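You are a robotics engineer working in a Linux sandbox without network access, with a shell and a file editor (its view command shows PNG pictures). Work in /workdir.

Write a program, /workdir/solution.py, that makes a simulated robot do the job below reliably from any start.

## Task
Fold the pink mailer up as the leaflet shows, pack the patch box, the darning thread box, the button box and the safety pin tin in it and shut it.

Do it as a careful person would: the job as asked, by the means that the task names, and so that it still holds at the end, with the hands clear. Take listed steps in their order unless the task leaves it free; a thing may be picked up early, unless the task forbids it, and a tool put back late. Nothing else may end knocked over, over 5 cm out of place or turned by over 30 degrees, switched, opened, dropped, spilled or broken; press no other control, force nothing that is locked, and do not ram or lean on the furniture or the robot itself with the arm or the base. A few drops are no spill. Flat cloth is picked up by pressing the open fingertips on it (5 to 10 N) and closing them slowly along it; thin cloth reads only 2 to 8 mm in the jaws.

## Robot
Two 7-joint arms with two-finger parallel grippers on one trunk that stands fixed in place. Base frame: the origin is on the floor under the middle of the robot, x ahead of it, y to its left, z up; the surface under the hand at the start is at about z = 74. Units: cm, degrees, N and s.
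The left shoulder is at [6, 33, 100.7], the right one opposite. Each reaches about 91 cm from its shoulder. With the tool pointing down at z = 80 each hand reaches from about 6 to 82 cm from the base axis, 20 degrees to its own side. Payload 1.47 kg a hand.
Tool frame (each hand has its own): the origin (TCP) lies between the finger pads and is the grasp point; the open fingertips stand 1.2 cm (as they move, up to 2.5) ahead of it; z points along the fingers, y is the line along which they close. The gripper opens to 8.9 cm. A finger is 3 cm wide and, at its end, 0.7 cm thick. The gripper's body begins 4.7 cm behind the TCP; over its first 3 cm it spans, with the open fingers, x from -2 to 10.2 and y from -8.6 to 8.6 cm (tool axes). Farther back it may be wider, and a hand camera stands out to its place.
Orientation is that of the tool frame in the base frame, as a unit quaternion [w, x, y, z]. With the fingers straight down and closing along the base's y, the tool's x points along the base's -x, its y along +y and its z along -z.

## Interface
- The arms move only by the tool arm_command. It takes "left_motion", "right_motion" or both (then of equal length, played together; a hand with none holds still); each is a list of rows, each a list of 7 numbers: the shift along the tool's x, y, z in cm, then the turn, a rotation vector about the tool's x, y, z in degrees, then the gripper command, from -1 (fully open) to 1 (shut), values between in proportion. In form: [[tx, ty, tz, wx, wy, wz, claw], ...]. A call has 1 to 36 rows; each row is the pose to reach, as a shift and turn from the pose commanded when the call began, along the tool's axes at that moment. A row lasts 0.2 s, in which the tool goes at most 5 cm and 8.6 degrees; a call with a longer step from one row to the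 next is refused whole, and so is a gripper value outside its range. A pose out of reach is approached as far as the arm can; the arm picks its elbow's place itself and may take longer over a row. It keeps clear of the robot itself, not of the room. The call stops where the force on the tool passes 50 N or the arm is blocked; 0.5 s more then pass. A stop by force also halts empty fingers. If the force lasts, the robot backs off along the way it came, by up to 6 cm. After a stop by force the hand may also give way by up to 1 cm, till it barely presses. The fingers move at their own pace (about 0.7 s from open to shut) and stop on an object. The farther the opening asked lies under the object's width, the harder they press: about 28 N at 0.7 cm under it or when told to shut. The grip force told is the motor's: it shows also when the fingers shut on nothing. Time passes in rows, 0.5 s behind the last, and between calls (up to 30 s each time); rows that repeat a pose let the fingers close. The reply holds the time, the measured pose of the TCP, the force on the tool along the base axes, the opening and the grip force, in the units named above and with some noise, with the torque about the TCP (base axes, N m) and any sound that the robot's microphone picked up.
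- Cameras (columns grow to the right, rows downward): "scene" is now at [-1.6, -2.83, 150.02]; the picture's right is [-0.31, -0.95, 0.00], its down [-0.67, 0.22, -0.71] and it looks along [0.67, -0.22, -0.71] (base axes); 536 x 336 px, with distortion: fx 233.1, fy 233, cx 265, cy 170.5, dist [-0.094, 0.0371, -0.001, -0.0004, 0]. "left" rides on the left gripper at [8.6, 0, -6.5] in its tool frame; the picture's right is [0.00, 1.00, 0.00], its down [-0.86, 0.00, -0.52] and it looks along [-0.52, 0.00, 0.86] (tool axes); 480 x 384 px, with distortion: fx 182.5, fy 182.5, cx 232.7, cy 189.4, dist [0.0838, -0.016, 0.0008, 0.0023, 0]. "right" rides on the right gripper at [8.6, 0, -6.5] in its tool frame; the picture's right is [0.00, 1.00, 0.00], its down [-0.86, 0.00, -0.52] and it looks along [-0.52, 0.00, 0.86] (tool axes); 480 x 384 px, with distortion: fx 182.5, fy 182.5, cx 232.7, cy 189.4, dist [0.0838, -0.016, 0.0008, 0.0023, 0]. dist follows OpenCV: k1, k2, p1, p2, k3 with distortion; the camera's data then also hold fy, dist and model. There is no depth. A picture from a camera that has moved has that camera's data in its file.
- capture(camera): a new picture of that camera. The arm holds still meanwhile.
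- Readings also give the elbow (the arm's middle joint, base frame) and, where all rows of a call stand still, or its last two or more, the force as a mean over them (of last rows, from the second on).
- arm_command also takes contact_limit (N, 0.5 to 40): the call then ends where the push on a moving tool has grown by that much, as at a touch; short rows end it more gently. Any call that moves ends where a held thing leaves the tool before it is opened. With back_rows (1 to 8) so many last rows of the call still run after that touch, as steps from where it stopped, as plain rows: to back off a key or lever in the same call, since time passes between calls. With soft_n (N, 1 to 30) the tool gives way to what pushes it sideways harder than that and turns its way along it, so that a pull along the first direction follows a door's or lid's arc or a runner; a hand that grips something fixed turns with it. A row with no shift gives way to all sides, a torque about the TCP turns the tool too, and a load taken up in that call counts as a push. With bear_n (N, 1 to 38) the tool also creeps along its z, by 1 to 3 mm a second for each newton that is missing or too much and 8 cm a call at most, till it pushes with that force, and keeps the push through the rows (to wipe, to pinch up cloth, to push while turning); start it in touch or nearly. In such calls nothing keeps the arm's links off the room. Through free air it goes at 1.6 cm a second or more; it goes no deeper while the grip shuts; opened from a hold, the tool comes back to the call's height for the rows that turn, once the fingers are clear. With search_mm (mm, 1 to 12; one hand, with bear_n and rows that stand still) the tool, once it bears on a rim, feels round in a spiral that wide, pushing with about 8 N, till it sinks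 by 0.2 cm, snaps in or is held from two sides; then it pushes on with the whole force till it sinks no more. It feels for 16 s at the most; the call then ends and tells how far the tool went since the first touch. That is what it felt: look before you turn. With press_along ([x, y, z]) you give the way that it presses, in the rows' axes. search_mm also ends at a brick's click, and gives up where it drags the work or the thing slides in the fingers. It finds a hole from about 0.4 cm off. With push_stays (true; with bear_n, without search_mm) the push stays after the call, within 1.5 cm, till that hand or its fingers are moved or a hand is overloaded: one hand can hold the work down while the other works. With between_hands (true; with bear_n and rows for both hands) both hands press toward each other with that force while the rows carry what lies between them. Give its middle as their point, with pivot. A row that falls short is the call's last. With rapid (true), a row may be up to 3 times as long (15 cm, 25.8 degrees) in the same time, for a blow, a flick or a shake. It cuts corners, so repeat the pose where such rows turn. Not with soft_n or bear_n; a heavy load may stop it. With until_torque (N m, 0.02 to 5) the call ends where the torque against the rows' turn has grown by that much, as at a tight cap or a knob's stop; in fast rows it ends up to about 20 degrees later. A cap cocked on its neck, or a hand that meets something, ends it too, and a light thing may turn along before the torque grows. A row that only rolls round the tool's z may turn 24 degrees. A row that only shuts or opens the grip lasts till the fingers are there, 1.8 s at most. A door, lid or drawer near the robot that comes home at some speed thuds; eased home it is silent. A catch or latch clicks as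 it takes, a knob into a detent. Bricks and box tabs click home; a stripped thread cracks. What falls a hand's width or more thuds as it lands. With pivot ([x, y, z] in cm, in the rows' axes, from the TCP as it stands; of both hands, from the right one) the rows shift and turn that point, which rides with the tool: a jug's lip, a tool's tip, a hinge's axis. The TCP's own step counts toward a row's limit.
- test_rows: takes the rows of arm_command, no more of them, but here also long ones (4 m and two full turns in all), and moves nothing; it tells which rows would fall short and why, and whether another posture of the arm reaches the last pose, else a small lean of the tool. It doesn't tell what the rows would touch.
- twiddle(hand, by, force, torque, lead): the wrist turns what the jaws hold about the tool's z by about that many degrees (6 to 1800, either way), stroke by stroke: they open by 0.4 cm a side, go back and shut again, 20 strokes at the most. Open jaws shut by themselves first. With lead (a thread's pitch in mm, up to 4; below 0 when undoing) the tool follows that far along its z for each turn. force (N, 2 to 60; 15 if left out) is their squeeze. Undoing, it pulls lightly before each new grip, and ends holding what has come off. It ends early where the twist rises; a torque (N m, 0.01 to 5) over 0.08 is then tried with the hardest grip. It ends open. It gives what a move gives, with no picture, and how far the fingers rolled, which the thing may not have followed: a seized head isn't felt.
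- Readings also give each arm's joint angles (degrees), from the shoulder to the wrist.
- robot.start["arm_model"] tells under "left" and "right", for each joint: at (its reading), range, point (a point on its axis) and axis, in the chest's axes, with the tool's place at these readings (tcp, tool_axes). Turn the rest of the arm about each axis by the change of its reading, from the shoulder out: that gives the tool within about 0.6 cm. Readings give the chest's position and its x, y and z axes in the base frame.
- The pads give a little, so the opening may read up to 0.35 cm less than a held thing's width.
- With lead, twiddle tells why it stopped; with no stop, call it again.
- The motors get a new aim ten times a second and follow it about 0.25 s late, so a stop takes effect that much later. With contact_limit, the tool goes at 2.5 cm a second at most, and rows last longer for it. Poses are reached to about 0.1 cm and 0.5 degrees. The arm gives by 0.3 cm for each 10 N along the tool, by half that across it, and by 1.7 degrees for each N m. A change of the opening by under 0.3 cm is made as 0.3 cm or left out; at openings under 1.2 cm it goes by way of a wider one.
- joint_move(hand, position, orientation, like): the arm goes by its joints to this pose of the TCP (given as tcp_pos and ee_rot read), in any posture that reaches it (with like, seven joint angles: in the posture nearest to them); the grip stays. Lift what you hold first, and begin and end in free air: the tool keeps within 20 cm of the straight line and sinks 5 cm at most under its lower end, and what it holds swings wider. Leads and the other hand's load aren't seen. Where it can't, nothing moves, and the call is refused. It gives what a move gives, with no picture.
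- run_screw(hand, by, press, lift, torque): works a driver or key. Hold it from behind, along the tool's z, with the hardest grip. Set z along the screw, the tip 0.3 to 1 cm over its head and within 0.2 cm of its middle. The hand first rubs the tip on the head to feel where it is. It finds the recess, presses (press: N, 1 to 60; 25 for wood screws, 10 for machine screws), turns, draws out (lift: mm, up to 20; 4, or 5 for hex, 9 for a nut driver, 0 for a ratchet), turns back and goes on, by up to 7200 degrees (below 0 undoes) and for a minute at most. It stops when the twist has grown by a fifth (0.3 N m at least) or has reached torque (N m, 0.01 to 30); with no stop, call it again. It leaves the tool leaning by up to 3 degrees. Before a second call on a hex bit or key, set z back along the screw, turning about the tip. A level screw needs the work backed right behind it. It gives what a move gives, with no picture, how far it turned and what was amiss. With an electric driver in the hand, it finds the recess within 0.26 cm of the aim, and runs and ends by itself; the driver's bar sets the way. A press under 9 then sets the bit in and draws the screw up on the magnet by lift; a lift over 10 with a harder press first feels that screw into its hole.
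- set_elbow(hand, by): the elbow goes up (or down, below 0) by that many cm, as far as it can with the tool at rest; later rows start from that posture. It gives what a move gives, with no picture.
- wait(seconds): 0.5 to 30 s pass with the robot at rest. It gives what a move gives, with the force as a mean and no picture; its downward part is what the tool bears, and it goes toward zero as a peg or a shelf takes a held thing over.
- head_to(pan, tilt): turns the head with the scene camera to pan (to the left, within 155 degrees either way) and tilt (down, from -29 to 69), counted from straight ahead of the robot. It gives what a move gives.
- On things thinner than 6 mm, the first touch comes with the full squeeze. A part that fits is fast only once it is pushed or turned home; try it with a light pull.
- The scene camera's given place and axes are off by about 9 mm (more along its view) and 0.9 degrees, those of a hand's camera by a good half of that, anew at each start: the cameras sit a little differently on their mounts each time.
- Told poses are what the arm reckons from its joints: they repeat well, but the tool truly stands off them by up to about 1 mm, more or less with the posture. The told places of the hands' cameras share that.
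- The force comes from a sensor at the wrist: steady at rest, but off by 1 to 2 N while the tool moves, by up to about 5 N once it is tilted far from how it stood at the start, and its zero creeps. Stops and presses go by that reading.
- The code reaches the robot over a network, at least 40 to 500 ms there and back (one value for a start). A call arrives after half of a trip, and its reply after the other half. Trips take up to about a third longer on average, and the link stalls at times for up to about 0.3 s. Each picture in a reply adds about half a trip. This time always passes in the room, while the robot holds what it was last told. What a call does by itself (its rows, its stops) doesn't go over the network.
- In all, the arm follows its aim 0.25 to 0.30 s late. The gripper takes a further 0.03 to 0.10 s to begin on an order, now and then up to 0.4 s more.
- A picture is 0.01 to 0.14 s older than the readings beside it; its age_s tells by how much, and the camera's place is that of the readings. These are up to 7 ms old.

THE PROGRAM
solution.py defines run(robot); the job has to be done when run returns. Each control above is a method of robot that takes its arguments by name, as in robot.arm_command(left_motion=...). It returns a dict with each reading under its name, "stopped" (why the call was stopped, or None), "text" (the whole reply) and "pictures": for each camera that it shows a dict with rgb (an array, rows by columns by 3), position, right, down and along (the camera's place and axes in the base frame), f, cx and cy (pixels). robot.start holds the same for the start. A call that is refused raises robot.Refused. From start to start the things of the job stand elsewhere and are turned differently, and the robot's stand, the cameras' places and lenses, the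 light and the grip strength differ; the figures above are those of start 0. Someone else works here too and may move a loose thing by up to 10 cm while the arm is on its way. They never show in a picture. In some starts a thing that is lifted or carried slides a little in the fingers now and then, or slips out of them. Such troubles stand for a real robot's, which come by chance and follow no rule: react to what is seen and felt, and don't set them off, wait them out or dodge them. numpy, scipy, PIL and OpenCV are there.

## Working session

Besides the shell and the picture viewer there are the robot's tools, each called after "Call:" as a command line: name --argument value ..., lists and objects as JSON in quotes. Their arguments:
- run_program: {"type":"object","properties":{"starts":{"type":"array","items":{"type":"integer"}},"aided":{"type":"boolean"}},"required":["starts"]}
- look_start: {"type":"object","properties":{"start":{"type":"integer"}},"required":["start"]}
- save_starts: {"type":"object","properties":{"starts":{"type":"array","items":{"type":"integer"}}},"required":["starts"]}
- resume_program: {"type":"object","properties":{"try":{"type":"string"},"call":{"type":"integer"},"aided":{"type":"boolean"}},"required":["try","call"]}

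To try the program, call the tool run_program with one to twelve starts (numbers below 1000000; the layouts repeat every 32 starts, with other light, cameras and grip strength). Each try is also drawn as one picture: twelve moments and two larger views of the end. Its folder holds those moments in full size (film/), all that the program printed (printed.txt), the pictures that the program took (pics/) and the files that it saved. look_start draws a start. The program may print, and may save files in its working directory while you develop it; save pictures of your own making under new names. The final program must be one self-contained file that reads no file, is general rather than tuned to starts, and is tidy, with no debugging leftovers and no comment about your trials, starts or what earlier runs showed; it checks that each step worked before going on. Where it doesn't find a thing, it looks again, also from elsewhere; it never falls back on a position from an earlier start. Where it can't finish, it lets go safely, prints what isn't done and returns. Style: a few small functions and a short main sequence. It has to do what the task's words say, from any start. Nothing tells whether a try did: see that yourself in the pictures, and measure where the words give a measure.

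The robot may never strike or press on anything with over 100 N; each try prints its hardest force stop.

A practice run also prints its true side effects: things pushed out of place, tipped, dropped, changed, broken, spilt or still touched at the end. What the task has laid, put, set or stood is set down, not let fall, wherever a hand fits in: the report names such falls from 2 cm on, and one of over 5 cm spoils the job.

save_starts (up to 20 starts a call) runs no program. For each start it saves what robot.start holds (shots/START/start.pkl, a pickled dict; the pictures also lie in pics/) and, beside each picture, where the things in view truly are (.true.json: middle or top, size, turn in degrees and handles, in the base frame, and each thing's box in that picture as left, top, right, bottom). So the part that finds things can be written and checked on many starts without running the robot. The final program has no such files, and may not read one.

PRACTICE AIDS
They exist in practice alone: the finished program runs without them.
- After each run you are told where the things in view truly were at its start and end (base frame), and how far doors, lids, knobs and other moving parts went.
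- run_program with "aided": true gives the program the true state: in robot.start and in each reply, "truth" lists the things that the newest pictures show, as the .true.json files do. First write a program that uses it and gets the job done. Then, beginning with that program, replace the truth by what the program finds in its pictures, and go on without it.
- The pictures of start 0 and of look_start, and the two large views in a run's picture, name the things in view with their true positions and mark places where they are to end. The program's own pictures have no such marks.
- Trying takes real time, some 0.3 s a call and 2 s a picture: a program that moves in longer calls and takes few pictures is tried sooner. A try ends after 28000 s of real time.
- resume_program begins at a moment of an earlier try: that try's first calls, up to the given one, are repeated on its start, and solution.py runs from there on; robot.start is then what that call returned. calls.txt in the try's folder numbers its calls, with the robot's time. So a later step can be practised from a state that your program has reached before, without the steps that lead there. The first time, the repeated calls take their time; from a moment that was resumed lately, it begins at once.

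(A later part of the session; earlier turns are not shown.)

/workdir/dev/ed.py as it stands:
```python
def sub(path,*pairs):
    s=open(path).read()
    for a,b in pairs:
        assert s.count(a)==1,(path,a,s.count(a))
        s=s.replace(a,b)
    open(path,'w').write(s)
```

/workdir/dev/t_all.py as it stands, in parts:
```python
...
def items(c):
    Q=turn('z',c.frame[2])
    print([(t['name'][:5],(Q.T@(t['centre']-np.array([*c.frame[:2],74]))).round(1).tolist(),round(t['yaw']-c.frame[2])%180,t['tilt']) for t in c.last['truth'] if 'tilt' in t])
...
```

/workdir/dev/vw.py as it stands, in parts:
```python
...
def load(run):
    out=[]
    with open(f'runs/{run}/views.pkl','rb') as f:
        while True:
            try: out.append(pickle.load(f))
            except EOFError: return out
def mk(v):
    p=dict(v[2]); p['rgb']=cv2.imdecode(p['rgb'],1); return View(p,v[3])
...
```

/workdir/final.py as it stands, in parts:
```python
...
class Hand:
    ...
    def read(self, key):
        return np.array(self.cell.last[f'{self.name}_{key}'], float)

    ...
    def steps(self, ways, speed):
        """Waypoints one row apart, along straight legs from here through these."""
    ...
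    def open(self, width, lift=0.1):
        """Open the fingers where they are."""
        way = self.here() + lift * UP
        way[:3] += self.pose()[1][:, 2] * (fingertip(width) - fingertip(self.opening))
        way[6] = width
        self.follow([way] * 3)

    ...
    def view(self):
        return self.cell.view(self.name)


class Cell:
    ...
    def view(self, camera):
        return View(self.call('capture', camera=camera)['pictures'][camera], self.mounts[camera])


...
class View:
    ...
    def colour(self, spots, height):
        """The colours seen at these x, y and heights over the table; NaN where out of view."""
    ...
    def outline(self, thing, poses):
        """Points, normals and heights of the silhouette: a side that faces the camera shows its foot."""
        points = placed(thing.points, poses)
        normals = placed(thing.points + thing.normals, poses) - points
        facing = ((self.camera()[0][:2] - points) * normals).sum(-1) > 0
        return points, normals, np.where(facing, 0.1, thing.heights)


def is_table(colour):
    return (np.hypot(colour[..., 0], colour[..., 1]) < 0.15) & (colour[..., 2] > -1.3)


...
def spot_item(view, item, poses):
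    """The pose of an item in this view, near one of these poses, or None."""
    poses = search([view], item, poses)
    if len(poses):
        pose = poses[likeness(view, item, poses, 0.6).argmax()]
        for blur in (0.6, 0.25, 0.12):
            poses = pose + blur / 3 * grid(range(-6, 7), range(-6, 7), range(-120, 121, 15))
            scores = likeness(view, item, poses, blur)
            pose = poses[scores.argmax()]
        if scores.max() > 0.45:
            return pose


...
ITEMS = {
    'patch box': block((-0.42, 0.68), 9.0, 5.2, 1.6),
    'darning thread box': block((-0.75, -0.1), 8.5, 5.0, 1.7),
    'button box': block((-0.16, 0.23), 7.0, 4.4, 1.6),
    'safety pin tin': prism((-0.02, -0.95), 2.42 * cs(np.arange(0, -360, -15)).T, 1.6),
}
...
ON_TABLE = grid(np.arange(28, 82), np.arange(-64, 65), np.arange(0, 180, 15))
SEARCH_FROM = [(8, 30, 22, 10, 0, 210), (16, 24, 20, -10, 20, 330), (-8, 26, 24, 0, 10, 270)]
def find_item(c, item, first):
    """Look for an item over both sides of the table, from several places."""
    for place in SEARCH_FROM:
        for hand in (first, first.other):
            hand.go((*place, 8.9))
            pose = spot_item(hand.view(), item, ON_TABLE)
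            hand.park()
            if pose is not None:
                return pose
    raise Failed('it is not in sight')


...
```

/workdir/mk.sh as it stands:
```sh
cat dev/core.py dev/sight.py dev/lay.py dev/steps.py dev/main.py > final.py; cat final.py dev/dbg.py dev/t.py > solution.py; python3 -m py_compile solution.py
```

```bash
cd /workdir && cat dev/vw.py | head -30; cat > tmp/ar.py <<'EOF'
import sys,time; __name__='m'
exec(open('dev/vw.py').read())
np.set_printoptions(precision=2,suppress=True,linewidth=200)
def around(w,it,q):
    p,n,h=w.outline(it,q); return is_table(w.colour(p+0.6*n,h)).mean()
T={};F=[]
for run in sys.argv[1:]:
  for d in sorted(glob.glob(f'runs/{run}*')):
    log=open(d+'/log.txt').read(); V={v[0]:v for v in load(d[5:])}
    for n,it,who in re.findall(r'see#(\d+) (patc|darn|butt|safe) .* (\w+)<',log):
        v=V[int(n)]; name=next(k for k in ITEMS if k.startswith(it)); sh=ITEMS[name]; w=mk(v)
        t=next((t for t in v[5] if t['name']==name),None)
        if t: T.setdefault(who,[]).append((round(float(around(w,sh,np.array([*t['centre'][:2],t['yaw']]))),2),d[5:],n,it))
        if who=='find_item':
            q=spot_item(w,sh,ON_TABLE)
            if q is not None and (not t or np.linalg.norm(q[:2]-t['centre'][:2])>2): F.append((round(float(around(w,sh,q)),2),d[5:],n,it,q.round().tolist()))
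for k,v in T.items(): print(k,len(v),sorted(v)[:8])
print(F)
EOF
time python3 tmp/ar.py 065 066 067
```

```text
# usage: vw.py run n [n...] : montage of saved views with outline at true pose
import sys,pickle,glob
exec(open('final.py').read())
def load(run):
    out=[]
    with open(f'runs/{run}/views.pkl','rb') as f:
        while True:
            try: out.append(pickle.load(f))
            except EOFError: return out
def mk(v):
    p=dict(v[2]); p['rgb']=cv2.imdecode(p['rgb'],1); return View(p,v[3])
def px(view,spots,h):
    rays,lens=view.rays(spots,h),view.picture
    x,y=np.moveaxis(rays[...,:2]/np.maximum(rays[...,2:],1e-3),-1,0); k1,k2,p1,p2,_=lens['dist']; r=np.minimum(x*x+y*y,4); g=1+k1*r+k2*r*r
    return np.stack([lens['cx']+lens['f']*(x*g+2*p1*x*y+p2*(r+2*x*x)),lens['cy']+lens['fy']*(y*g+2*p2*x*y+p1*(r+2*y*y))],-1)
def truth(v):
    m=next((t for t in v[5] or [] if t['name']=='pink mailer'),None)
    return np.array([*m['centre'][:2],wrapped(m['yaw']+90)]) if m else v[4]
if __name__=='__main__':
    V=load(sys.argv[1]); sh=globals()[sys.argv[2]]; ims=[]
    for n in sys.argv[3:]:
        v=next(v for v in V if v[0]==int(n)); w=mk(v); im=w.picture['rgb'][...,::-1].copy(); t=truth(v)
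        P,N,H=w.outline(sh,t); ag=fit([w],sh,t)[1][0]
        for p,a in zip(px(w,P,H),ag): cv2.circle(im,tuple(int(round(q)) for q in p),1,(0,255,0) if a else (255,0,0),-1)
        cv2.putText(im,f'{n} {v[1]}',(5,15),0,.5,(0,255,255)); ims.append(cv2.resize(im,(480,384)))
    while len(ims)%2: ims.append(ims[0]*0)
    cv2.imwrite('tmp/m.png',np.vstack([np.hstack(ims[i:i+2]) for i in range(0,len(ims),2)]))
find_item 73 [(0.0, '067_start53', '116', 'butt'), (0.0, '067_start53', '79', 'butt'), (0.0, '067_start53', '85', 'butt'), (0.0, '067_start53', '99', 'butt'), (0.42, '067_start53', '76', 'butt'), (0.45, '067_start53', '113', 'butt'), (0.45, '067_start53', '96', 'butt'), (0.68, '067_start53', '82', 'butt')]
pick_up 195 [(0.0, '067_start53', '88', 'butt'), (0.57, '067_start53', '105', 'butt'), (0.57, '067_start53', '122', 'butt'), (0.75, '065_start51', '259', 'butt'), (0.75, '065_start51', '261', 'butt'), (0.78, '065_start49', '256', 'patc'), (0.78, '065_start51', '263', 'butt'), (0.8, '065_start49', '258', 'patc')]
[(0.1, '067_start53', '85', 'butt', [31.0, -29.0, 4.0]), (0.28, '067_start53', '102', 'butt', [32.0, 12.0, -3.0]), (0.2, '067_start53', '119', 'butt', [32.0, 12.0, -2.0])]
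real	0m24.715s
user	0m24.385s
sys	0m0.508s
```

```bash
cd /workdir && python3 - <<'EOF'
exec(open('dev/ed.py').read())
sub('dev/sight.py',("""        if scores.max() > 0.45:
            return pose
""","""        points, normals, heights = view.outline(item, pose)
        if scores.max() > 0.45 and is_table(view.colour(points + 0.6 * normals, heights)).mean() > 0.45:
            return pose
"""),('"""The pose of an item in this view, near one of these poses, or None."""','"""The pose of an item that lies on the table, near one of these poses, or None."""'))
sub('dev/steps.py',("    for place in SEARCH_FROM:\n","    for place in (*SEARCH_FROM, c.lookout):\n"))
EOF
sh mk.sh; python3 -m pyflakes final.py 2>&1 | head; awk 'length>120{print FILENAME":"FNR": "length}' final.py; cat dev/sum.py
```

```text
python3.13: No module named pyflakes
final.py:438: 124
final.py:491: 126
final.py:634: 124
final.py:781: 123
import sys,glob,re,numpy as np
for d in sorted(glob.glob(f'runs/{sys.argv[1]}*')):
    L=open(d+'/log.txt').read().split('\n'); T=[eval(l) for l in open(d+'/trace.txt')]
    e=max(T[4:],key=lambda t:-t[2][1][2][1]); print('=====',d[5:],'calls',len(T),'R elbow',e[2][1][2][1],e[0],e[4])
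    for l in L:
        m=re.search(r'err\[(.*)\] share (\S+)',l)
        big=m and (abs(np.array(m[1].split(),float))>[.45,.45,2 if 'safe' not in l else 999]).any()
        m2=re.search(r'share (\S+)',l)
        if 'see#1 ' in l or 'survey' in l and 'see#' in l and 'NONE' not in l: continue
        if l.startswith('  FAIL') or 'NONE' in l or big or (m2 and float(m2[1])<(.42 if 'pink' in l else .58)) or (l.startswith('  !') and 'left the tool' not in l and 'click' not in l) or ('pack' in l and 'left the tool' in l and 'rise' not in l): print(l[:150])
    print('latch',sum('press_tabs' in l and not l.startswith('  ') for l in L)//4,'pink',' '.join(l.split()[1] for l in L if l.startswith('  pink')))
    z=[l for l in L if l.startswith("==")][-1]; print(" ".join(w for w in z.split() if "=" not in w[1:] or w=="==" or abs(float(w.split("=")[1])-90)>4.5))
```

Call:
run_program --starts '[61,62,63,70,74,76,39,41,58,60]' --aided true

```text
start 61: the program ran to its end; ended at 894 s after 408 calls; force stops 0; side effects: none; picture: runs/068_start61/film.png
truly, at the start (base frame, cm): pink mailer middle [54.5, -5.7, 74.1], turned -117.0 degrees; patch box middle [62.0, 39.4, 74.8], turned 59.0 degrees; pink mailer inside top [54.9, -5.9, 74.3], turned -117.0 degrees; darning thread box middle [46.2, -37.6, 74.8], turned 55.0 degrees; button box middle [51.4, 37.3, 74.8], turned -173.0 degrees; safety pin tin middle [64.4, -35.3, 74.8], turned 105.0 degrees; pink mailer right inner wall middle [44.6, -24.7, 74.1], turned to 0.0 degrees (shut 90.0, open 0.0); pink mailer right wall top middle [46.5, -21.1, 74.1], turned to 0.0 degrees (shut 90.0, open 0.0); pink mailer right outer wall middle [48.4, -17.4, 74.1], turned to -0.0 degrees (shut 90.0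, open 0.0); pink mailer right front ear middle [41.5, -11.6, 74.1], turned to -0.0 degrees (shut 90.0, open 0.0); pink mailer left front ear middle [51.9, 8.4, 74.1], turned to -0.0 degrees (shut 90.0, open 0.0); pink mailer front wall middle [46.6, -1.6, 74.1], turned to 0.0 degrees (shut 90.0, open 0.0); pink mailer right back ear middle [57.2, -19.8, 74.1], turned to 0.0 degrees (shut 90.0, open 0.0); pink mailer left outer wall middle [60.6, 6.0, 74.1], turned to -0.0 degrees (shut 90.0, open 0.0); pink mailer right lid wing middle [65.1, -23.7, 74.1], turned to 0.0 degrees (shut 90.0, open 0.0); pink mailer left wall top middle [62.5, 9.7, 74.1], turned to 0.0 degrees (shut 90.0, open 0.0)
truly, at the end (base frame, cm): pink mailer right wall top middle [47.9, -8.0, 81.9], turned to 88.4 degrees (shut 90.0, open 0.0); pink mailer left wall top middle [47.6, 10.1, 81.9], turned to 88.7 degrees (shut 90.0, open 0.0); pink mailer right outer wall middle [47.9, -8.3, 78.0], turned to 89.7 degrees (shut 90.0, open 0.0); pink mailer right lid wing middle [48.1, -7.0, 78.8], turned to 92.3 degrees (shut 90.0, open 0.0); pink mailer right inner wall middle [47.9, -7.6, 78.1], turned to 91.1 degrees (shut 90.0, open 0.0); pink mailer left outer wall middle [47.5, 10.4, 78.0], turned to 89.7 degrees (shut 90.0, open 0.0); pink mailer left lid wing middle [47.8, 9.2, 78.8], turned to 91.1 degrees (shut 90.0, open 0.0); pink mailer left inner wall middle [47.6, 9.7, 78.1], turned to 90.8 degrees (shut 90.0, open 0.0); pink mailer lid middle [47.7, 1.0, 81.6], turned to 91.5 degrees (shut 90.0, open 0.0); pink mailer front wall middle [42.5, 0.9, 78.0], turned to 89.3 degrees (shut 90.0, open 0.0); pink mailer tuck flap middle [42.8, 0.9, 77.9], turned to 88.2 degrees (shut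 90.0, open 0.0); pink mailer back wall middle [52.8, 1.1, 78.0], turned to 91.0 degrees (shut 90.0, open 0.0)
truly, parts that move: pink mailer right inner wall turns from 90 (shut) to 0 (open) degrees: 0 at the start, 0 to 110.2 on the way, 91.1 at the end; pink mailer right wall top turns from 90 (shut) to 0 (open) degrees: 0 at the start, -1 to 97.8 on the way, 88.4 at the end; pink mailer right outer wall turns from 90 (shut) to 0 (open) degrees: -0 at the start, -0 to 90.3 on the way, 89.7 at the end; pink mailer right front ear turns from 90 (shut) to 0 (open) degrees: -0 at the start, -26.3 to 154.8 on the way, 89.5 at the end; pink mailer left front ear turns from 90 (shut) to 0 (open) degrees: -0 at the start, -26.3 to 149.9 on the way, 89.5 at the end; pink mailer front wall turns from 90 (shut) to 0 (open) degrees: 0 at the start, 0 to 147.7 on the way, 89.3 at the end; pink mailer right back ear turns from 90 (shut) to 0 (open) degrees: 0 at the start, -70 to 140.8 on the way, 89.5 at the end; pink mailer left outer wall turns from 90 (shut) to 0 (open) degrees: -0 at the start, -0 to 90.1 on the way, 89.7 at the end
The mailer is folded, packed and shut.

start 62: the program ran to its end; ended at 818 s after 421 calls; force stops 0; side effects: none; picture: runs/068_start62/film.png
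truly, at the start (base frame, cm): pink mailer middle [51.9, -4.7, 74.1], turned -102.0 degrees; patch box middle [55.2, 29.6, 74.8], turned -46.0 degrees; pink mailer inside top [52.3, -4.7, 74.3], turned -102.0 degrees; darning thread box middle [43.1, -41.5, 74.8], turned 48.0 degrees; button box middle [41.5, 30.6, 74.8], turned 49.0 degrees; safety pin tin middle [59.4, -43.1, 74.8], turned -149.0 degrees; pink mailer left front ear middle [45.7, 8.3, 74.1], turned to -0.0 degrees (shut 90.0, open 0.0); pink mailer left outer wall middle [54.7, 8.2, 74.1], turned to -0.0 degrees (shut 90.0, open 0.0); pink mailer left wall top middle [55.6, 12.3, 74.1], turned to 0.0 degrees (shut 90.0, open 0.0); pink mailer left inner wall middle [56.5, 16.3, 74.1], turned to 0.0 degrees (shut 90.0, open 0.0); pink mailer front wall middle [43.1, -2.7, 74.1], turned to 0.0 degrees (shut 90.0, open 0.0); pink mailer left back ear middle [63.0, 4.5, 74.1], turned to 0.0 degrees (shut 90.0, open 0.0); pink mailer right inner wall middle [47.3, -25.6, 74.1], turned to 0.0 degrees (shut 90.0, open 0.0); pink mailer right wall top middle [48.2, -21.6, 74.1], turned to 0.0 degrees (shut 90.0, open 0.0); pink mailer right front ear middle [40.9, -13.8, 74.1], turned to -0.0 degrees (shut 90.0, open 0.0); pink mailer right outer wall middle [49.1, -17.6, 74.1], turned to -0.0 degrees (shut 90.0, open 0.0)
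truly, at the end (base frame, cm): pink mailer right wall top middle [46.3, -15.6, 81.9], turned to 88.3 degrees (shut 90.0, open 0.0); pink mailer left wall top middle [46.8, 2.5, 81.9], turned to 85.4 degrees (shut 90.0, open 0.0); pink mailer right outer wall middle [46.3, -15.9, 78.0], turned to 89.7 degrees (shut 90.0, open 0.0); pink mailer right lid wing middle [46.6, -14.6, 78.8], turned to 92.6 degrees (shut 90.0, open 0.0); pink mailer right inner wall middle [46.3, -15.2, 78.1], turned to 91.2 degrees (shut 90.0, open 0.0); pink mailer left outer wall middle [46.8, 2.8, 78.0], turned to 89.7 degrees (shut 90.0, open 0.0); pink mailer left lid wing middle [47.0, 1.5, 78.8], turned to 92.8 degrees (shut 90.0, open 0.0); pink mailer left inner wall middle [46.8, 2.1, 78.1], turned to 94.1 degrees (shut 90.0, open 0.0); pink mailer lid middle [46.5, -6.5, 81.6], turned to 91.5 degrees (shut 90.0, open 0.0); pink mailer front wall middle [41.3, -6.4, 78.0], turned to 89.3 degrees (shut 90.0, open 0.0); pink mailer tuck flap middle [41.6, -6.4, 77.9], turned to 88.2 degrees (shut 90.0, open 0.0); pink mailer back wall middle [51.6, -6.7, 78.0], turned to 91.0 degrees (shut 90.0, open 0.0)
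truly, parts that move: pink mailer left front ear turns from 90 (shut) to 0 (open) degrees: -0 at the start, -24.7 to 150.4 on the way, 89.5 at the end; pink mailer left outer wall turns from 90 (shut) to 0 (open) degrees: -0 at the start, -0 to 90.3 on the way, 89.7 at the end; pink mailer left wall top turns from 90 (shut) to 0 (open) degrees: 0 at the start, 0 to 93.3 on the way, 85.4 at the end; pink mailer left inner wall turns from 90 (shut) to 0 (open) degrees: 0 at the start, 0 to 109.9 on the way, 94.1 at the end; pink mailer front wall turns from 90 (shut) to 0 (open) degrees: 0 at the start, 0 to 147.3 on the way, 89.3 at the end; pink mailer left back ear turns from 90 (shut) to 0 (open) degrees: 0 at the start, -69.1 to 145.2 on the way, 89.5 at the end; pink mailer right inner wall turns from 90 (shut) to 0 (open) degrees: 0 at the start, 0 to 110.8 on the way, 91.2 at the end; pink mailer right wall top turns from 90 (shut) to 0 (open) degrees: 0 at the start, -0.9 to 98 on the way, 88.3 at the end
An item slipped out of the fingers.
Trouble trying to pack the darning thread box: it is not in the box.
The mailer is folded, packed and shut.

start 63: the program ran to its end; ended at 848 s after 400 calls; force stops 0; side effects: none; picture: runs/068_start63/film.png
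truly, at the start (base frame, cm): pink mailer middle [41.8, -5.0, 74.1], turned -90.0 degrees; patch box middle [51.7, 33.8, 74.8], turned 12.0 degrees; pink mailer inside top [42.2, -5.0, 74.3], turned -90.0 degrees; darning thread box middle [36.4, -39.7, 74.8], turned -40.0 degrees; button box middle [39.1, 30.8, 74.8], turned 74.0 degrees; safety pin tin middle [51.3, -40.8, 74.8], turned -148.0 degrees; pink mailer left wall top middle [41.8, 12.4, 74.1], turned to 0.0 degrees (shut 90.0, open 0.0); pink mailer left outer wall middle [41.8, 8.2, 74.1], turned to -0.0 degrees (shut 90.0, open 0.0); pink mailer left inner wall middle [41.8, 16.5, 74.1], turned to 0.0 degrees (shut 90.0, open 0.0); pink mailer left back ear middle [50.6, 6.3, 74.1], turned to 0.0 degrees (shut 90.0, open 0.0); pink mailer left front ear middle [32.9, 6.3, 74.1], turned to -0.0 degrees (shut 90.0, open 0.0); pink mailer right outer wall middle [41.8, -18.2, 74.1], turned to -0.0 degrees (shut 90.0, open 0.0); pink mailer right wall top middle [41.8, -22.4, 74.1], turned to 0.0 degrees (shut 90.0, open 0.0); pink mailer left lid wing middle [59.5, 6.1, 74.1], turned to 0.0 degrees (shut 90.0, open 0.0); pink mailer right inner wall middle [41.8, -26.5, 74.1], turned to 0.0 degrees (shut 90.0, open 0.0); pink mailer right back ear middle [50.7, -16.3, 74.1], turned to 0.0 degrees (shut 90.0, open 0.0)
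truly, at the end (base frame, cm): pink mailer right wall top middle [44.7, -11.8, 81.9], turned to 86.7 degrees (shut 90.0, open 0.0); pink mailer left wall top middle [45.0, 6.2, 81.9], turned to 87.2 degrees (shut 90.0, open 0.0); pink mailer right outer wall middle [44.7, -12.1, 78.0], turned to 89.7 degrees (shut 90.0, open 0.0); pink mailer right lid wing middle [45.0, -10.9, 78.8], turned to 92.4 degrees (shut 90.0, open 0.0); pink mailer left outer wall middle [45.0, 6.6, 78.0], turned to 89.7 degrees (shut 90.0, open 0.0); pink mailer left lid wing middle [45.2, 5.3, 78.8], turned to 92.7 degrees (shut 90.0, open 0.0); pink mailer right inner wall middle [44.7, -11.4, 78.1], turned to 92.7 degrees (shut 90.0, open 0.0); pink mailer left inner wall middle [45.0, 5.9, 78.1], turned to 92.2 degrees (shut 90.0, open 0.0); pink mailer lid middle [44.8, -2.8, 81.6], turned to 91.4 degrees (shut 90.0, open 0.0); pink mailer front wall middle [39.6, -2.7, 78.0], turned to 89.3 degrees (shut 90.0, open 0.0); pink mailer tuck flap middle [39.9, -2.7, 77.9], turned to 88.3 degrees (shut 90.0, open 0.0); pink mailer back wall middle [49.9, -2.9, 78.0], turned to 91.0 degrees (shut 90.0, open 0.0)
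truly, parts that move: pink mailer left wall top turns from 90 (shut) to 0 (open) degrees: 0 at the start, 0 to 97.5 on the way, 87.2 at the end; pink mailer left outer wall turns from 90 (shut) to 0 (open) degrees: -0 at the start, -0 to 90.3 on the way, 89.7 at the end; pink mailer left inner wall turns from 90 (shut) to 0 (open) degrees: 0 at the start, -0.1 to 110.6 on the way, 92.2 at the end; pink mailer left back ear turns from 90 (shut) to 0 (open) degrees: 0 at the start, -68.7 to 146.3 on the way, 89.5 at the end; pink mailer left front ear turns from 90 (shut) to 0 (open) degrees: -0 at the start, -19.8 to 147.2 on the way, 89.5 at the end; pink mailer right outer wall turns from 90 (shut) to 0 (open) degrees: -0 at the start, -0 to 90.3 on the way, 89.7 at the end; pink mailer right wall top turns from 90 (shut) to 0 (open) degrees: 0 at the start, -0.9 to 98 on the way, 86.7 at the end; pink mailer left lid wing turns from 90 (shut) to 0 (open) degrees: 0 at the start, 0 to 161.1 on the way, 92.7 at the end
The mailer is folded, packed and shut.

start 70: the program ran to its end; ended at 929 s after 393 calls; force stops 0; side effects: none; picture: runs/068_start70/film.png
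truly, at the start (base frame, cm): pink mailer middle [51.8, -10.0, 74.1], turned -90.0 degrees; patch box middle [62.0, 20.5, 74.8], turned 78.0 degrees; pink mailer inside top [52.2, -10.0, 74.3], turned -90.0 degrees; darning thread box middle [51.5, -51.9, 74.8], turned 149.0 degrees; button box middle [51.7, 23.3, 74.8], turned 98.0 degrees; safety pin tin middle [62.6, -38.9, 74.8], turned 93.0 degrees; pink mailer left wall top middle [51.8, 7.4, 74.1], turned to 0.0 degrees (shut 90.0, open 0.0); pink mailer left inner wall middle [51.8, 11.5, 74.1], turned to 0.0 degrees (shut 90.0, open 0.0); pink mailer left front ear middle [42.9, 1.3, 74.1], turned to -0.0 degrees (shut 90.0, open 0.0); pink mailer left outer wall middle [51.8, 3.2, 74.1], turned to -0.0 degrees (shut 90.0, open 0.0); pink mailer right inner wall middle [51.8, -31.5, 74.1], turned to 0.0 degrees (shut 90.0, open 0.0); pink mailer right wall top middle [51.8, -27.4, 74.1], turned to 0.0 degrees (shut 90.0, open 0.0); pink mailer right front ear middle [43.0, -21.3, 74.1], turned to -0.0 degrees (shut 90.0, open 0.0); pink mailer right outer wall middle [51.8, -23.2, 74.1], turned to -0.0 degrees (shut 90.0, open 0.0); pink mailer left back ear middle [60.6, 1.3, 74.1], turned to 0.0 degrees (shut 90.0, open 0.0); pink mailer front wall middle [42.8, -10.0, 74.1], turned to -0.0 degrees (shut 90.0, open 0.0)
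truly, at the end (base frame, cm): pink mailer right wall top middle [45.6, -20.4, 81.9], turned to 88.1 degrees (shut 90.0, open 0.0); pink mailer left wall top middle [45.5, -2.4, 81.9], turned to 88.2 degrees (shut 90.0, open 0.0); pink mailer right outer wall middle [45.6, -20.8, 78.0], turned to 89.7 degrees (shut 90.0, open 0.0); pink mailer right lid wing middle [45.8, -19.5, 78.9], turned to 92.5 degrees (shut 90.0, open 0.0); pink mailer right inner wall middle [45.6, -20.0, 78.1], turned to 91.3 degrees (shut 90.0, open 0.0); pink mailer left outer wall middle [45.5, -2.1, 78.0], turned to 89.7 degrees (shut 90.0, open 0.0); pink mailer left lid wing middle [45.8, -3.3, 78.8], turned to 91.9 degrees (shut 90.0, open 0.0); pink mailer lid middle [45.6, -11.4, 81.7], turned to 91.0 degrees (shut 90.0, open 0.0); pink mailer front wall middle [40.4, -11.4, 78.0], turned to 89.3 degrees (shut 90.0, open 0.0); pink mailer tuck flap middle [40.7, -11.4, 78.0], turned to 88.7 degrees (shut 90.0, open 0.0); pink mailer back wall middle [50.6, -11.4, 78.0], turned to 91.0 degrees (shut 90.0, open 0.0)
truly, parts that move: pink mailer left wall top turns from 90 (shut) to 0 (open) degrees: 0 at the start, 0 to 97.7 on the way, 88.2 at the end; pink mailer left inner wall turns from 90 (shut) to 0 (open) degrees: 0 at the start, -0.1 to 109.6 on the way, 91.3 at the end; pink mailer left front ear turns from 90 (shut) to 0 (open) degrees: -0 at the start, -27.8 to 147.6 on the way, 89.5 at the end; pink mailer left outer wall turns from 90 (shut) to 0 (open) degrees: -0 at the start, -0 to 90.3 on the way, 89.7 at the end; pink mailer right inner wall turns from 90 (shut) to 0 (open) degrees: 0 at the start, 0 to 110 on the way, 91.3 at the end; pink mailer right wall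 top turns from 90 (shut) to 0 (open) degrees: 0 at the start, -0.9 to 98 on the way, 88.1 at the end; pink mailer right front ear turns from 90 (shut) to 0 (open) degrees: -0 at the start, -27.8 to 147.6 on the way, 89.5 at the end; pink mailer right outer wall turns from 90 (shut) to 0 (open) degrees: -0 at the start, -0 to 90.3 on the way, 89.7 at the end
The mailer is folded, packed and shut.

start 74: the program ran to its end; ended at 964 s after 483 calls; force stops 0; side effects: none; picture: runs/068_start74/film.png
truly, at the start (base frame, cm): pink mailer middle [63.2, -5.9, 74.1], turned 21.0 degrees; patch box middle [69.2, 37.5, 74.8], turned 140.0 degrees; pink mailer inside top [63.0, -5.5, 74.3], turned 21.0 degrees; darning thread box middle [51.2, -31.4, 74.8], turned -28.0 degrees; button box middle [58.6, 36.3, 74.8], turned -165.0 degrees; safety pin tin middle [64.1, -32.3, 74.8], turned -32.0 degrees; pink mailer left inner wall middle [43.1, -13.5, 74.1], turned to 0.0 degrees (shut 90.0, open 0.0); pink mailer left wall top middle [46.9, -12.0, 74.1], turned to 0.0 degrees (shut 90.0, open 0.0); pink mailer left outer wall middle [50.8, -10.5, 74.1], turned to -0.0 degrees (shut 90.0, open 0.0); pink mailer left front ear middle [55.8, -18.1, 74.1], turned to -0.0 degrees (shut 90.0, open 0.0); pink mailer left back ear middle [49.5, -1.6, 74.1], turned to 0.0 degrees (shut 90.0, open 0.0); folded teal t-shirt middle [75.6, 77.6, 77.0], turned -89.0 degrees; pink mailer front wall middle [66.4, -14.2, 74.1], turned to 0.0 degrees (shut 90.0, open 0.0); folded teal t-shirt middle [76.2, 78.2, 75.0], turned -91.0 degrees; pink mailer left lid wing middle [46.6, 6.8, 74.1], turned to 0.0 degrees (shut 90.0, open 0.0); pink mailer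 back wall middle [60.0, 2.6, 74.1], turned to -0.0 degrees (shut 90.0, open 0.0)
truly, at the end (base frame, cm): pink mailer right wall top middle [50.0, -7.0, 81.9], turned to 87.3 degrees (shut 90.0, open 0.0); pink mailer left wall top middle [49.8, 11.1, 81.9], turned to 85.7 degrees (shut 90.0, open 0.0); pink mailer right outer wall middle [50.0, -7.3, 78.0], turned to 89.7 degrees (shut 90.0, open 0.0); pink mailer right lid wing middle [50.3, -6.1, 78.8], turned to 90.2 degrees (shut 90.0, open 0.0); pink mailer right inner wall middle [50.0, -6.6, 78.1], turned to 92.1 degrees (shut 90.0, open 0.0); pink mailer left outer wall middle [49.8, 11.4, 78.0], turned to 89.7 degrees (shut 90.0, open 0.0); pink mailer left lid wing middle [50.1, 10.1, 78.8], turned to 92.6 degrees (shut 90.0, open 0.0); pink mailer left inner wall middle [49.8, 10.7, 78.1], turned to 93.8 degrees (shut 90.0, open 0.0); pink mailer lid middle [49.9, 2.1, 81.6], turned to 91.5 degrees (shut 90.0, open 0.0); pink mailer front wall middle [44.7, 2.0, 78.0], turned to 89.3 degrees (shut 90.0, open 0.0); pink mailer tuck flap middle [45.0, 2.0, 77.9], turned to 88.2 degrees (shut 90.0, open 0.0); pink mailer back wall middle [55.0, 2.1, 78.0], turned to 91.0 degrees (shut 90.0, open 0.0)
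truly, parts that move: pink mailer left inner wall turns from 90 (shut) to 0 (open) degrees: 0 at the start, -0.1 to 109 on the way, 93.8 at the end; pink mailer left wall top turns from 90 (shut) to 0 (open) degrees: 0 at the start, -0.1 to 94.1 on the way, 85.7 at the end; pink mailer left outer wall turns from 90 (shut) to 0 (open) degrees: -0 at the start, -0 to 90.3 on the way, 89.7 at the end; pink mailer left front ear turns from 90 (shut) to 0 (open) degrees: -0 at the start, -17 to 149.3 on the way, 89.5 at the end; pink mailer left back ear turns from 90 (shut) to 0 (open) degrees: 0 at the start, -69.2 to 146.6 on the way, 89.5 at the end; pink mailer front wall turns from 90 (shut) to 0 (open) degrees: 0 at the start, -0.4 to 144.3 on the way, 89.3 at the end; pink mailer left lid wing turns from 90 (shut) to 0 (open) degrees: 0 at the start, 0 to 160.2 on the way, 92.6 at the end; pink mailer back wall turns from 90 (shut) to 0 (open) degrees: -0 at the start, -0 to 159.7 on the way, 91 at the end
Trouble trying to pack the darning thread box: it is not where it was.
Trouble trying to pack the darning thread box: it is not where it was.
Trouble trying to pack the darning thread box: it is not where it was.
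Trouble trying to pack the darning thread box: it is not where it was.
The mailer is folded, packed and shut.

start 76: the program ran to its end; ended at 1017 s after 511 calls; force stops 1, the hardest at 50 N; side effects: none; picture: runs/068_start76/film.png
truly, at the start (base frame, cm): pink mailer middle [70.4, -1.2, 74.1], turned 93.0 degrees; patch box middle [67.2, 38.4, 74.8], turned -88.0 degrees; pink mailer inside top [70.0, -1.3, 74.3], turned 93.0 degrees; darning thread box middle [52.9, -35.5, 74.8], turned -124.0 degrees; button box middle [54.8, 32.5, 74.8], turned -89.0 degrees; safety pin tin middle [67.4, -32.1, 74.8], turned -156.0 degrees; pink mailer left lid wing middle [53.3, -13.3, 74.1], turned to 0.0 degrees (shut 90.0, open 0.0); pink mailer tuck flap middle [44.1, -2.8, 74.1], turned to -0.0 degrees (shut 90.0, open 0.0); pink mailer lid middle [52.5, -2.3, 74.1], turned to -0.0 degrees (shut 90.0, open 0.0); pink mailer right lid wing middle [52.0, 8.7, 74.1], turned to 0.0 degrees (shut 90.0, open 0.0); pink mailer left back ear middle [62.2, -13.0, 74.1], turned to 0.0 degrees (shut 90.0, open 0.0); pink mailer back wall middle [61.4, -1.8, 74.1], turned to -0.0 degrees (shut 90.0, open 0.0); pink mailer right back ear middle [60.9, 9.5, 74.1], turned to 0.0 degrees (shut 90.0, open 0.0); pink mailer left outer wall middle [71.1, -14.4, 74.1], turned to -0.0 degrees (shut 90.0, open 0.0); pink mailer left wall top middle [71.4, -18.6, 74.1], turned to 0.0 degrees (shut 90.0, open 0.0); pink mailer right inner wall middle [69.1, 20.2, 74.1], turned to 0.0 degrees (shut 90.0, open 0.0)
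truly, at the end (base frame, cm): pink mailer right wall top middle [49.3, -8.1, 81.9], turned to 87.6 degrees (shut 90.0, open 0.0); pink mailer left wall top middle [49.8, 9.9, 81.9], turned to 86.7 degrees (shut 90.0, open 0.0); pink mailer right outer wall middle [49.3, -8.5, 78.0], turned to 89.7 degrees (shut 90.0, open 0.0); pink mailer right lid wing middle [49.6, -7.2, 78.8], turned to 93.1 degrees (shut 90.0, open 0.0); pink mailer right inner wall middle [49.3, -7.7, 78.1], turned to 91.9 degrees (shut 90.0, open 0.0); pink mailer left outer wall middle [49.8, 10.2, 78.0], turned to 89.7 degrees (shut 90.0, open 0.0); pink mailer left lid wing middle [50.1, 9.0, 78.8], turned to 92.2 degrees (shut 90.0, open 0.0); pink mailer left inner wall middle [49.8, 9.5, 78.1], turned to 92.8 degrees (shut 90.0, open 0.0); pink mailer lid middle [49.6, 0.9, 81.6], turned to 91.5 degrees (shut 90.0, open 0.0); pink mailer front wall middle [44.4, 1.0, 78.0], turned to 89.3 degrees (shut 90.0, open 0.0); pink mailer tuck flap middle [44.7, 1.0, 77.9], turned to 88.2 degrees (shut 90.0, open 0.0); pink mailer back wall middle [54.6, 0.7, 78.0], turned to 91.0 degrees (shut 90.0, open 0.0)
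truly, parts that move: pink mailer left lid wing turns from 90 (shut) to 0 (open) degrees: 0 at the start, 0 to 160.6 on the way, 92.2 at the end; pink mailer tuck flap turns from 90 (shut) to 0 (open) degrees: -0 at the start, -0 to 125.7 on the way, 88.2 at the end; pink mailer lid turns from 90 (shut) to 0 (open) degrees: -0 at the start, -0.5 to 91.5 on the way, 91.5 at the end; pink mailer right lid wing turns from 90 (shut) to 0 (open) degrees: 0 at the start, 0 to 162.6 on the way, 93.1 at the end; pink mailer left back ear turns from 90 (shut) to 0 (open) degrees: 0 at the start, -69.5 to 146.9 on the way, 89.5 at the end; pink mailer back wall turns from 90 (shut) to 0 (open) degrees: -0 at the start, -0 to 160.1 on the way, 91 at the end; pink mailer right back ear turns from 90 (shut) to 0 (open) degrees: 0 at the start, -69.5 to 145.6 on the way, 89.5 at the end; pink mailer left outer wall turns from 90 (shut) to 0 (open) degrees: -0 at the start, -0.1 to 90.3 on the way, 89.7 at the end
Trouble trying to lay the blank square: stopped in row 12 (left hand): the force on the tool passed its limit at 50 N (the readings are from after the stop); the commanded pose is now the measured one.
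The mailer is folded, packed and shut.

start 39: the program ran to its end; ended at 836 s after 393 calls; force stops 0; side effects: none; picture: runs/068_start39/film.png
truly, at the start (base frame, cm): pink mailer middle [56.8, 2.1, 74.1], turned -89.0 degrees; patch box middle [67.0, 30.9, 74.8], turned 92.0 degrees; pink mailer inside top [57.2, 2.1, 74.3], turned -89.0 degrees; darning thread box middle [57.6, -36.7, 74.8], turned 86.0 degrees; button box middle [55.1, 35.6, 74.8], turned 15.0 degrees; safety pin tin middle [68.9, -39.7, 74.8], turned 98.0 degrees; pink mailer left front ear middle [47.8, 13.3, 74.1], turned to -0.0 degrees (shut 90.0, open 0.0); pink mailer right front ear middle [48.0, -9.3, 74.1], turned to -0.0 degrees (shut 90.0, open 0.0); pink mailer right inner wall middle [57.0, -19.4, 74.1], turned to 0.0 degrees (shut 90.0, open 0.0); pink mailer right wall top middle [56.9, -15.3, 74.1], turned to 0.0 degrees (shut 90.0, open 0.0); pink mailer left wall top middle [56.6, 19.5, 74.1], turned to 0.0 degrees (shut 90.0, open 0.0); pink mailer left inner wall middle [56.5, 23.6, 74.1], turned to 0.0 degrees (shut 90.0, open 0.0); pink mailer right outer wall middle [56.9, -11.1, 74.1], turned to -0.0 degrees (shut 90.0, open 0.0); pink mailer left outer wall middle [56.6, 15.3, 74.1], turned to -0.0 degrees (shut 90.0, open 0.0); pink mailer front wall middle [47.8, 2.0, 74.1], turned to -0.0 degrees (shut 90.0, open 0.0); pink mailer left back ear middle [65.5, 13.5, 74.1], turned to 0.0 degrees (shut 90.0, open 0.0)
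truly, at the end (base frame, cm): pink mailer right wall top middle [51.2, -12.5, 81.9], turned to 86.4 degrees (shut 90.0, open 0.0); pink mailer left wall top middle [51.8, 5.5, 81.9], turned to 86.5 degrees (shut 90.0, open 0.0); pink mailer right outer wall middle [51.2, -12.8, 78.0], turned to 89.7 degrees (shut 90.0, open 0.0); pink mailer right lid wing middle [51.5, -11.5, 78.9], turned to 93.0 degrees (shut 90.0, open 0.0); pink mailer right inner wall middle [51.3, -12.1, 78.1], turned to 93.1 degrees (shut 90.0, open 0.0); pink mailer left lid wing middle [52.0, 4.6, 78.9], turned to 91.6 degrees (shut 90.0, open 0.0); pink mailer left outer wall middle [51.8, 5.9, 78.0], turned to 89.7 degrees (shut 90.0, open 0.0); pink mailer left inner wall middle [51.8, 5.2, 78.1], turned to 92.9 degrees (shut 90.0, open 0.0); pink mailer lid middle [51.5, -3.5, 81.7], turned to 90.6 degrees (shut 90.0, open 0.0); pink mailer tuck flap middle [46.6, -3.3, 78.1], turned to 89.1 degrees (shut 90.0, open 0.0); pink mailer front wall middle [46.3, -3.3, 78.0], turned to 89.3 degrees (shut 90.0, open 0.0); pink mailer back wall middle [56.6, -3.6, 78.0], turned to 91.0 degrees (shut 90.0, open 0.0)
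truly, parts that move: pink mailer left front ear turns from 90 (shut) to 0 (open) degrees: -0 at the start, -27.4 to 151.5 on the way, 89.5 at the end; pink mailer right front ear turns from 90 (shut) to 0 (open) degrees: -0 at the start, -27.4 to 148.8 on the way, 89.5 at the end; pink mailer right inner wall turns from 90 (shut) to 0 (open) degrees: 0 at the start, 0 to 110.2 on the way, 93.1 at the end; pink mailer right wall top turns from 90 (shut) to 0 (open) degrees: 0 at the start, -1 to 98.1 on the way, 86.4 at the end; pink mailer left wall top turns from 90 (shut) to 0 (open) degrees: 0 at the start, 0 to 95.8 on the way, 86.5 at the end; pink mailer left inner wall turns from 90 (shut) to 0 (open) degrees: 0 at the start, 0 to 110.6 on the way, 92.9 at the end; pink mailer right outer wall turns from 90 (shut) to 0 (open) degrees: -0 at the start, -0 to 90.3 on the way, 89.7 at the end; pink mailer left outer wall turns from 90 (shut) to 0 (open) degrees: -0 at the start, -0 to 90.3 on the way, 89.7 at the end
The mailer is folded, packed and shut.

start 41: the program ran to its end; ended at 790 s after 393 calls; force stops 0; side effects: none; picture: runs/068_start41/film.png
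truly, at the start (base frame, cm): pink mailer middle [51.8, 10.0, 74.1], turned -90.0 degrees; patch box middle [64.0, 49.4, 74.8], turned -63.0 degrees; pink mailer inside top [52.2, 10.0, 74.3], turned -90.0 degrees; darning thread box middle [46.7, -27.6, 74.8], turned -97.0 degrees; button box middle [50.3, 41.7, 74.8], turned -167.0 degrees; safety pin tin middle [57.9, -24.0, 74.8], turned -49.0 degrees; pink mailer left inner wall middle [51.8, 31.5, 74.1], turned to 0.0 degrees (shut 90.0, open 0.0); pink mailer left wall top middle [51.8, 27.4, 74.1], turned to 0.0 degrees (shut 90.0, open 0.0); pink mailer left front ear middle [42.9, 21.3, 74.1], turned to -0.0 degrees (shut 90.0, open 0.0); pink mailer left outer wall middle [51.8, 23.2, 74.1], turned to -0.0 degrees (shut 90.0, open 0.0); pink mailer right inner wall middle [51.8, -11.5, 74.1], turned to 0.0 degrees (shut 90.0, open 0.0); pink mailer right wall top middle [51.8, -7.4, 74.1], turned to 0.0 degrees (shut 90.0, open 0.0); pink mailer right front ear middle [42.9, -1.3, 74.1], turned to -0.0 degrees (shut 90.0, open 0.0); pink mailer right outer wall middle [51.8, -3.2, 74.1], turned to -0.0 degrees (shut 90.0, open 0.0); pink mailer left back ear middle [60.7, 21.3, 74.1], turned to 0.0 degrees (shut 90.0, open 0.0); pink mailer front wall middle [42.8, 10.0, 74.1], turned to -0.0 degrees (shut 90.0, open 0.0)
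truly, at the end (base frame, cm): pink mailer right wall top middle [45.0, -0.6, 81.9], turned to 88.9 degrees (shut 90.0, open 0.0); pink mailer left wall top middle [46.5, 17.4, 81.9], turned to 88.8 degrees (shut 90.0, open 0.0); pink mailer right outer wall middle [45.0, -0.9, 78.0], turned to 89.7 degrees (shut 90.0, open 0.0); pink mailer right lid wing middle [45.4, 0.3, 78.8], turned to 92.5 degrees (shut 90.0, open 0.0); pink mailer left outer wall middle [46.5, 17.7, 78.0], turned to 89.7 degrees (shut 90.0, open 0.0); pink mailer left lid wing middle [46.7, 16.5, 78.8], turned to 91.2 degrees (shut 90.0, open 0.0); pink mailer left inner wall middle [46.4, 17.0, 78.1], turned to 90.7 degrees (shut 90.0, open 0.0); pink mailer lid middle [45.8, 8.4, 81.6], turned to 91.3 degrees (shut 90.0, open 0.0); pink mailer front wall middle [40.6, 8.8, 78.0], turned to 89.3 degrees (shut 90.0, open 0.0); pink mailer tuck flap middle [40.9, 8.8, 77.9], turned to 88.4 degrees (shut 90.0, open 0.0); pink mailer back wall middle [50.8, 8.0, 78.0], turned to 91.0 degrees (shut 90.0, open 0.0)
truly, parts that move: pink mailer left inner wall turns from 90 (shut) to 0 (open) degrees: 0 at the start, 0 to 109.7 on the way, 90.7 at the end; pink mailer left wall top turns from 90 (shut) to 0 (open) degrees: 0 at the start, 0 to 97.1 on the way, 88.8 at the end; pink mailer left front ear turns from 90 (shut) to 0 (open) degrees: -0 at the start, -25.4 to 151.4 on the way, 89.5 at the end; pink mailer left outer wall turns from 90 (shut) to 0 (open) degrees: -0 at the start, -0 to 90 on the way, 89.7 at the end; pink mailer right inner wall turns from 90 (shut) to 0 (open) degrees: 0 at the start, 0 to 109.9 on the way, 90.5 at the end; pink mailer right wall top turns from 90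 (shut) to 0 (open) degrees: 0 at the start, -0.9 to 97.9 on the way, 88.9 at the end; pink mailer right front ear turns from 90 (shut) to 0 (open) degrees: -0 at the start, -25.4 to 150.6 on the way, 89.5 at the end; pink mailer right outer wall turns from 90 (shut) to 0 (open) degrees: -0 at the start, -0 to 90.3 on the way, 89.7 at the end
The mailer is folded, packed and shut.

start 58: the program ran to its end; ended at 850 s after 411 calls; force stops 0; side effects: none; picture: runs/068_start58/film.png
truly, at the start (base frame, cm): pink mailer middle [51.8, 16.8, 74.1], turned -148.0 degrees; patch box middle [54.8, 40.2, 74.8], turned -117.0 degrees; pink mailer inside top [52.0, 16.4, 74.3], turned -148.0 degrees; darning thread box middle [46.1, -29.1, 74.8], turned 55.0 degrees; button box middle [41.2, 49.2, 74.8], turned -132.0 degrees; safety pin tin middle [57.7, -25.0, 74.8], turned -22.0 degrees; pink mailer right back ear middle [46.9, 3.3, 74.1], turned to 0.0 degrees (shut 90.0, open 0.0); pink mailer right inner wall middle [33.6, 5.4, 74.1], turned to 0.0 degrees (shut 90.0, open 0.0); pink mailer right lid wing middle [51.8, -4.1, 74.1], turned to 0.0 degrees (shut 90.0, open 0.0); pink mailer right wall top middle [37.1, 7.6, 74.1], turned to 0.0 degrees (shut 90.0, open 0.0); pink mailer right outer wall middle [40.6, 9.8, 74.1], turned to -0.0 degrees (shut 90.0, open 0.0); pink mailer right front ear middle [37.6, 18.3, 74.1], turned to -0.0 degrees (shut 90.0, open 0.0); pink mailer front wall middle [47.1, 24.4, 74.1], turned to 0.0 degrees (shut 90.0, open 0.0); pink mailer back wall middle [56.6, 9.1, 74.1], turned to -0.0 degrees (shut 90.0, open 0.0); pink mailer lid middle [61.2, 1.6, 74.1], turned to -0.0 degrees (shut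 90.0, open 0.0); pink mailer left front ear middle [56.7, 30.2, 74.1], turned to -0.0 degrees (shut 90.0, open 0.0)
truly, at the end (base frame, cm): pink mailer right wall top middle [45.3, -2.7, 81.9], turned to 86.8 degrees (shut 90.0, open 0.0); pink mailer left wall top middle [46.4, 15.3, 81.9], turned to 87.3 degrees (shut 90.0, open 0.0); pink mailer right outer wall middle [45.3, -3.0, 78.0], turned to 89.7 degrees (shut 90.0, open 0.0); pink mailer right lid wing middle [45.6, -1.7, 78.8], turned to 93.4 degrees (shut 90.0, open 0.0); pink mailer right inner wall middle [45.3, -2.3, 78.1], turned to 92.7 degrees (shut 90.0, open 0.0); pink mailer left outer wall middle [46.4, 15.7, 78.0], turned to 89.7 degrees (shut 90.0, open 0.0); pink mailer left lid wing middle [46.6, 14.5, 78.8], turned to 90.9 degrees (shut 90.0, open 0.0); pink mailer left inner wall middle [46.4, 15.0, 78.1], turned to 92.2 degrees (shut 90.0, open 0.0); pink mailer lid middle [45.9, 6.3, 81.6], turned to 91.4 degrees (shut 90.0, open 0.0); pink mailer front wall middle [40.7, 6.7, 78.0], turned to 89.3 degrees (shut 90.0, open 0.0); pink mailer tuck flap middle [41.0, 6.6, 77.9], turned to 88.3 degrees (shut 90.0, open 0.0); pink mailer back wall middle [50.9, 6.0, 78.0], turned to 91.0 degrees (shut 90.0, open 0.0)
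truly, parts that move: pink mailer right back ear turns from 90 (shut) to 0 (open) degrees: 0 at the start, -65.7 to 147.1 on the way, 89.5 at the end; pink mailer right inner wall turns from 90 (shut) to 0 (open) degrees: 0 at the start, 0 to 110.2 on the way, 92.7 at the end; pink mailer right lid wing turns from 90 (shut) to 0 (open) degrees: 0 at the start, 0 to 161.6 on the way, 93.4 at the end; pink mailer right wall top turns from 90 (shut) to 0 (open) degrees: 0 at the start, -1 to 98.2 on the way, 86.8 at the end; pink mailer right outer wall turns from 90 (shut) to 0 (open) degrees: -0 at the start, -0 to 90.3 on the way, 89.7 at the end; pink mailer right front ear turns from 90 (shut) to 0 (open) degrees: -0 at the start, -25 to 151 on the way, 89.5 at the end; pink mailer front wall turns from 90 (shut) to 0 (open) degrees: 0 at the start, 0 to 147.3 on the way, 89.3 at the end; pink mailer back wall turns from 90 (shut) to 0 (open) degrees: -0 at the start, -0 to 159.7 on the way, 91 at the end
The mailer is folded, packed and shut.

start 60: the program ran to its end; ended at 1036 s after 470 calls; force stops 0; side effects: none; picture: runs/068_start60/film.png
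truly, at the start (base frame, cm): pink mailer middle [62.5, -1.0, 74.1], turned 32.0 degrees; patch box middle [58.1, 43.2, 74.8], turned -150.0 degrees; pink mailer inside top [62.3, -0.7, 74.3], turned 32.0 degrees; darning thread box middle [49.2, -34.9, 74.8], turned 13.0 degrees; button box middle [47.2, 44.2, 74.8], turned 115.0 degrees; safety pin tin middle [58.7, -28.6, 74.8], turned 71.0 degrees; pink mailer tuck flap middle [48.5, 21.3, 74.1], turned to -0.0 degrees (shut 90.0, open 0.0); pink mailer left inner wall middle [44.3, -12.5, 74.1], turned to 0.0 degrees (shut 90.0, open 0.0); pink mailer left wall top middle [47.8, -10.3, 74.1], turned to 0.0 degrees (shut 90.0, open 0.0); pink mailer lid middle [53.0, 14.1, 74.1], turned to -0.0 degrees (shut 90.0, open 0.0); pink mailer left outer wall middle [51.3, -8.0, 74.1], turned to -0.0 degrees (shut 90.0, open 0.0); pink mailer left lid wing middle [43.7, 8.1, 74.1], turned to 0.0 degrees (shut 90.0, open 0.0); pink mailer right lid wing middle [62.4, 19.9, 74.1], turned to 0.0 degrees (shut 90.0, open 0.0); pink mailer left front ear middle [57.7, -14.5, 74.1], turned to -0.0 degrees (shut 90.0, open 0.0); pink mailer left back ear middle [48.2, 0.5, 74.1], turned to 0.0 degrees (shut 90.0, open 0.0); pink mailer back wall middle [57.7, 6.6, 74.1], turned to -0.0 degrees (shut 90.0, open 0.0)
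truly, at the end (base frame, cm): pink mailer right wall top middle [46.6, -4.1, 81.9], turned to 88.8 degrees (shut 90.0, open 0.0); pink mailer left wall top middle [46.6, 14.0, 81.9], turned to 86.7 degrees (shut 90.0, open 0.0); pink mailer right outer wall middle [46.6, -4.4, 78.0], turned to 89.7 degrees (shut 90.0, open 0.0); pink mailer right lid wing middle [46.9, -3.2, 78.8], turned to 92.2 degrees (shut 90.0, open 0.0); pink mailer right inner wall middle [46.6, -3.7, 78.1], turned to 90.6 degrees (shut 90.0, open 0.0); pink mailer left outer wall middle [46.6, 14.3, 78.0], turned to 89.7 degrees (shut 90.0, open 0.0); pink mailer left lid wing middle [46.9, 13.0, 78.8], turned to 91.7 degrees (shut 90.0, open 0.0); pink mailer left inner wall middle [46.6, 13.6, 78.1], turned to 92.7 degrees (shut 90.0, open 0.0); pink mailer lid middle [46.6, 4.9, 81.6], turned to 91.5 degrees (shut 90.0, open 0.0); pink mailer front wall middle [41.4, 4.9, 78.0], turned to 89.3 degrees (shut 90.0, open 0.0); pink mailer tuck flap middle [41.7, 4.9, 77.9], turned to 88.2 degrees (shut 90.0, open 0.0); pink mailer back wall middle [51.7, 4.9, 78.0], turned to 91.0 degrees (shut 90.0, open 0.0)
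truly, parts that move: pink mailer tuck flap turns from 90 (shut) to 0 (open) degrees: -0 at the start, -0 to 127.2 on the way, 88.2 at the end; pink mailer left inner wall turns from 90 (shut) to 0 (open) degrees: 0 at the start, 0 to 110.2 on the way, 92.7 at the end; pink mailer left wall top turns from 90 (shut) to 0 (open) degrees: 0 at the start, 0 to 94.7 on the way, 86.7 at the end; pink mailer lid turns from 90 (shut) to 0 (open) degrees: -0 at the start, -0.9 to 91.5 on the way, 91.5 at the end; pink mailer left outer wall turns from 90 (shut) to 0 (open) degrees: -0 at the start, -0 to 90.3 on the way, 89.7 at the end; pink mailer left lid wing turns from 90 (shut) to 0 (open) degrees: 0 at the start, -0.2 to 158.5 on the way, 91.7 at the end; pink mailer right lid wing turns from 90 (shut) to 0 (open) degrees: 0 at the start, 0 to 159.5 on the way, 92.2 at the end; pink mailer left front ear turns from 90 (shut) to 0 (open) degrees: -0 at the start, -27.9 to 149 on the way, 89.5 at the end
An item slipped out of the fingers.
Trouble trying to pack the darning thread box: it is not in the box.
The mailer is folded, packed and shut.
```

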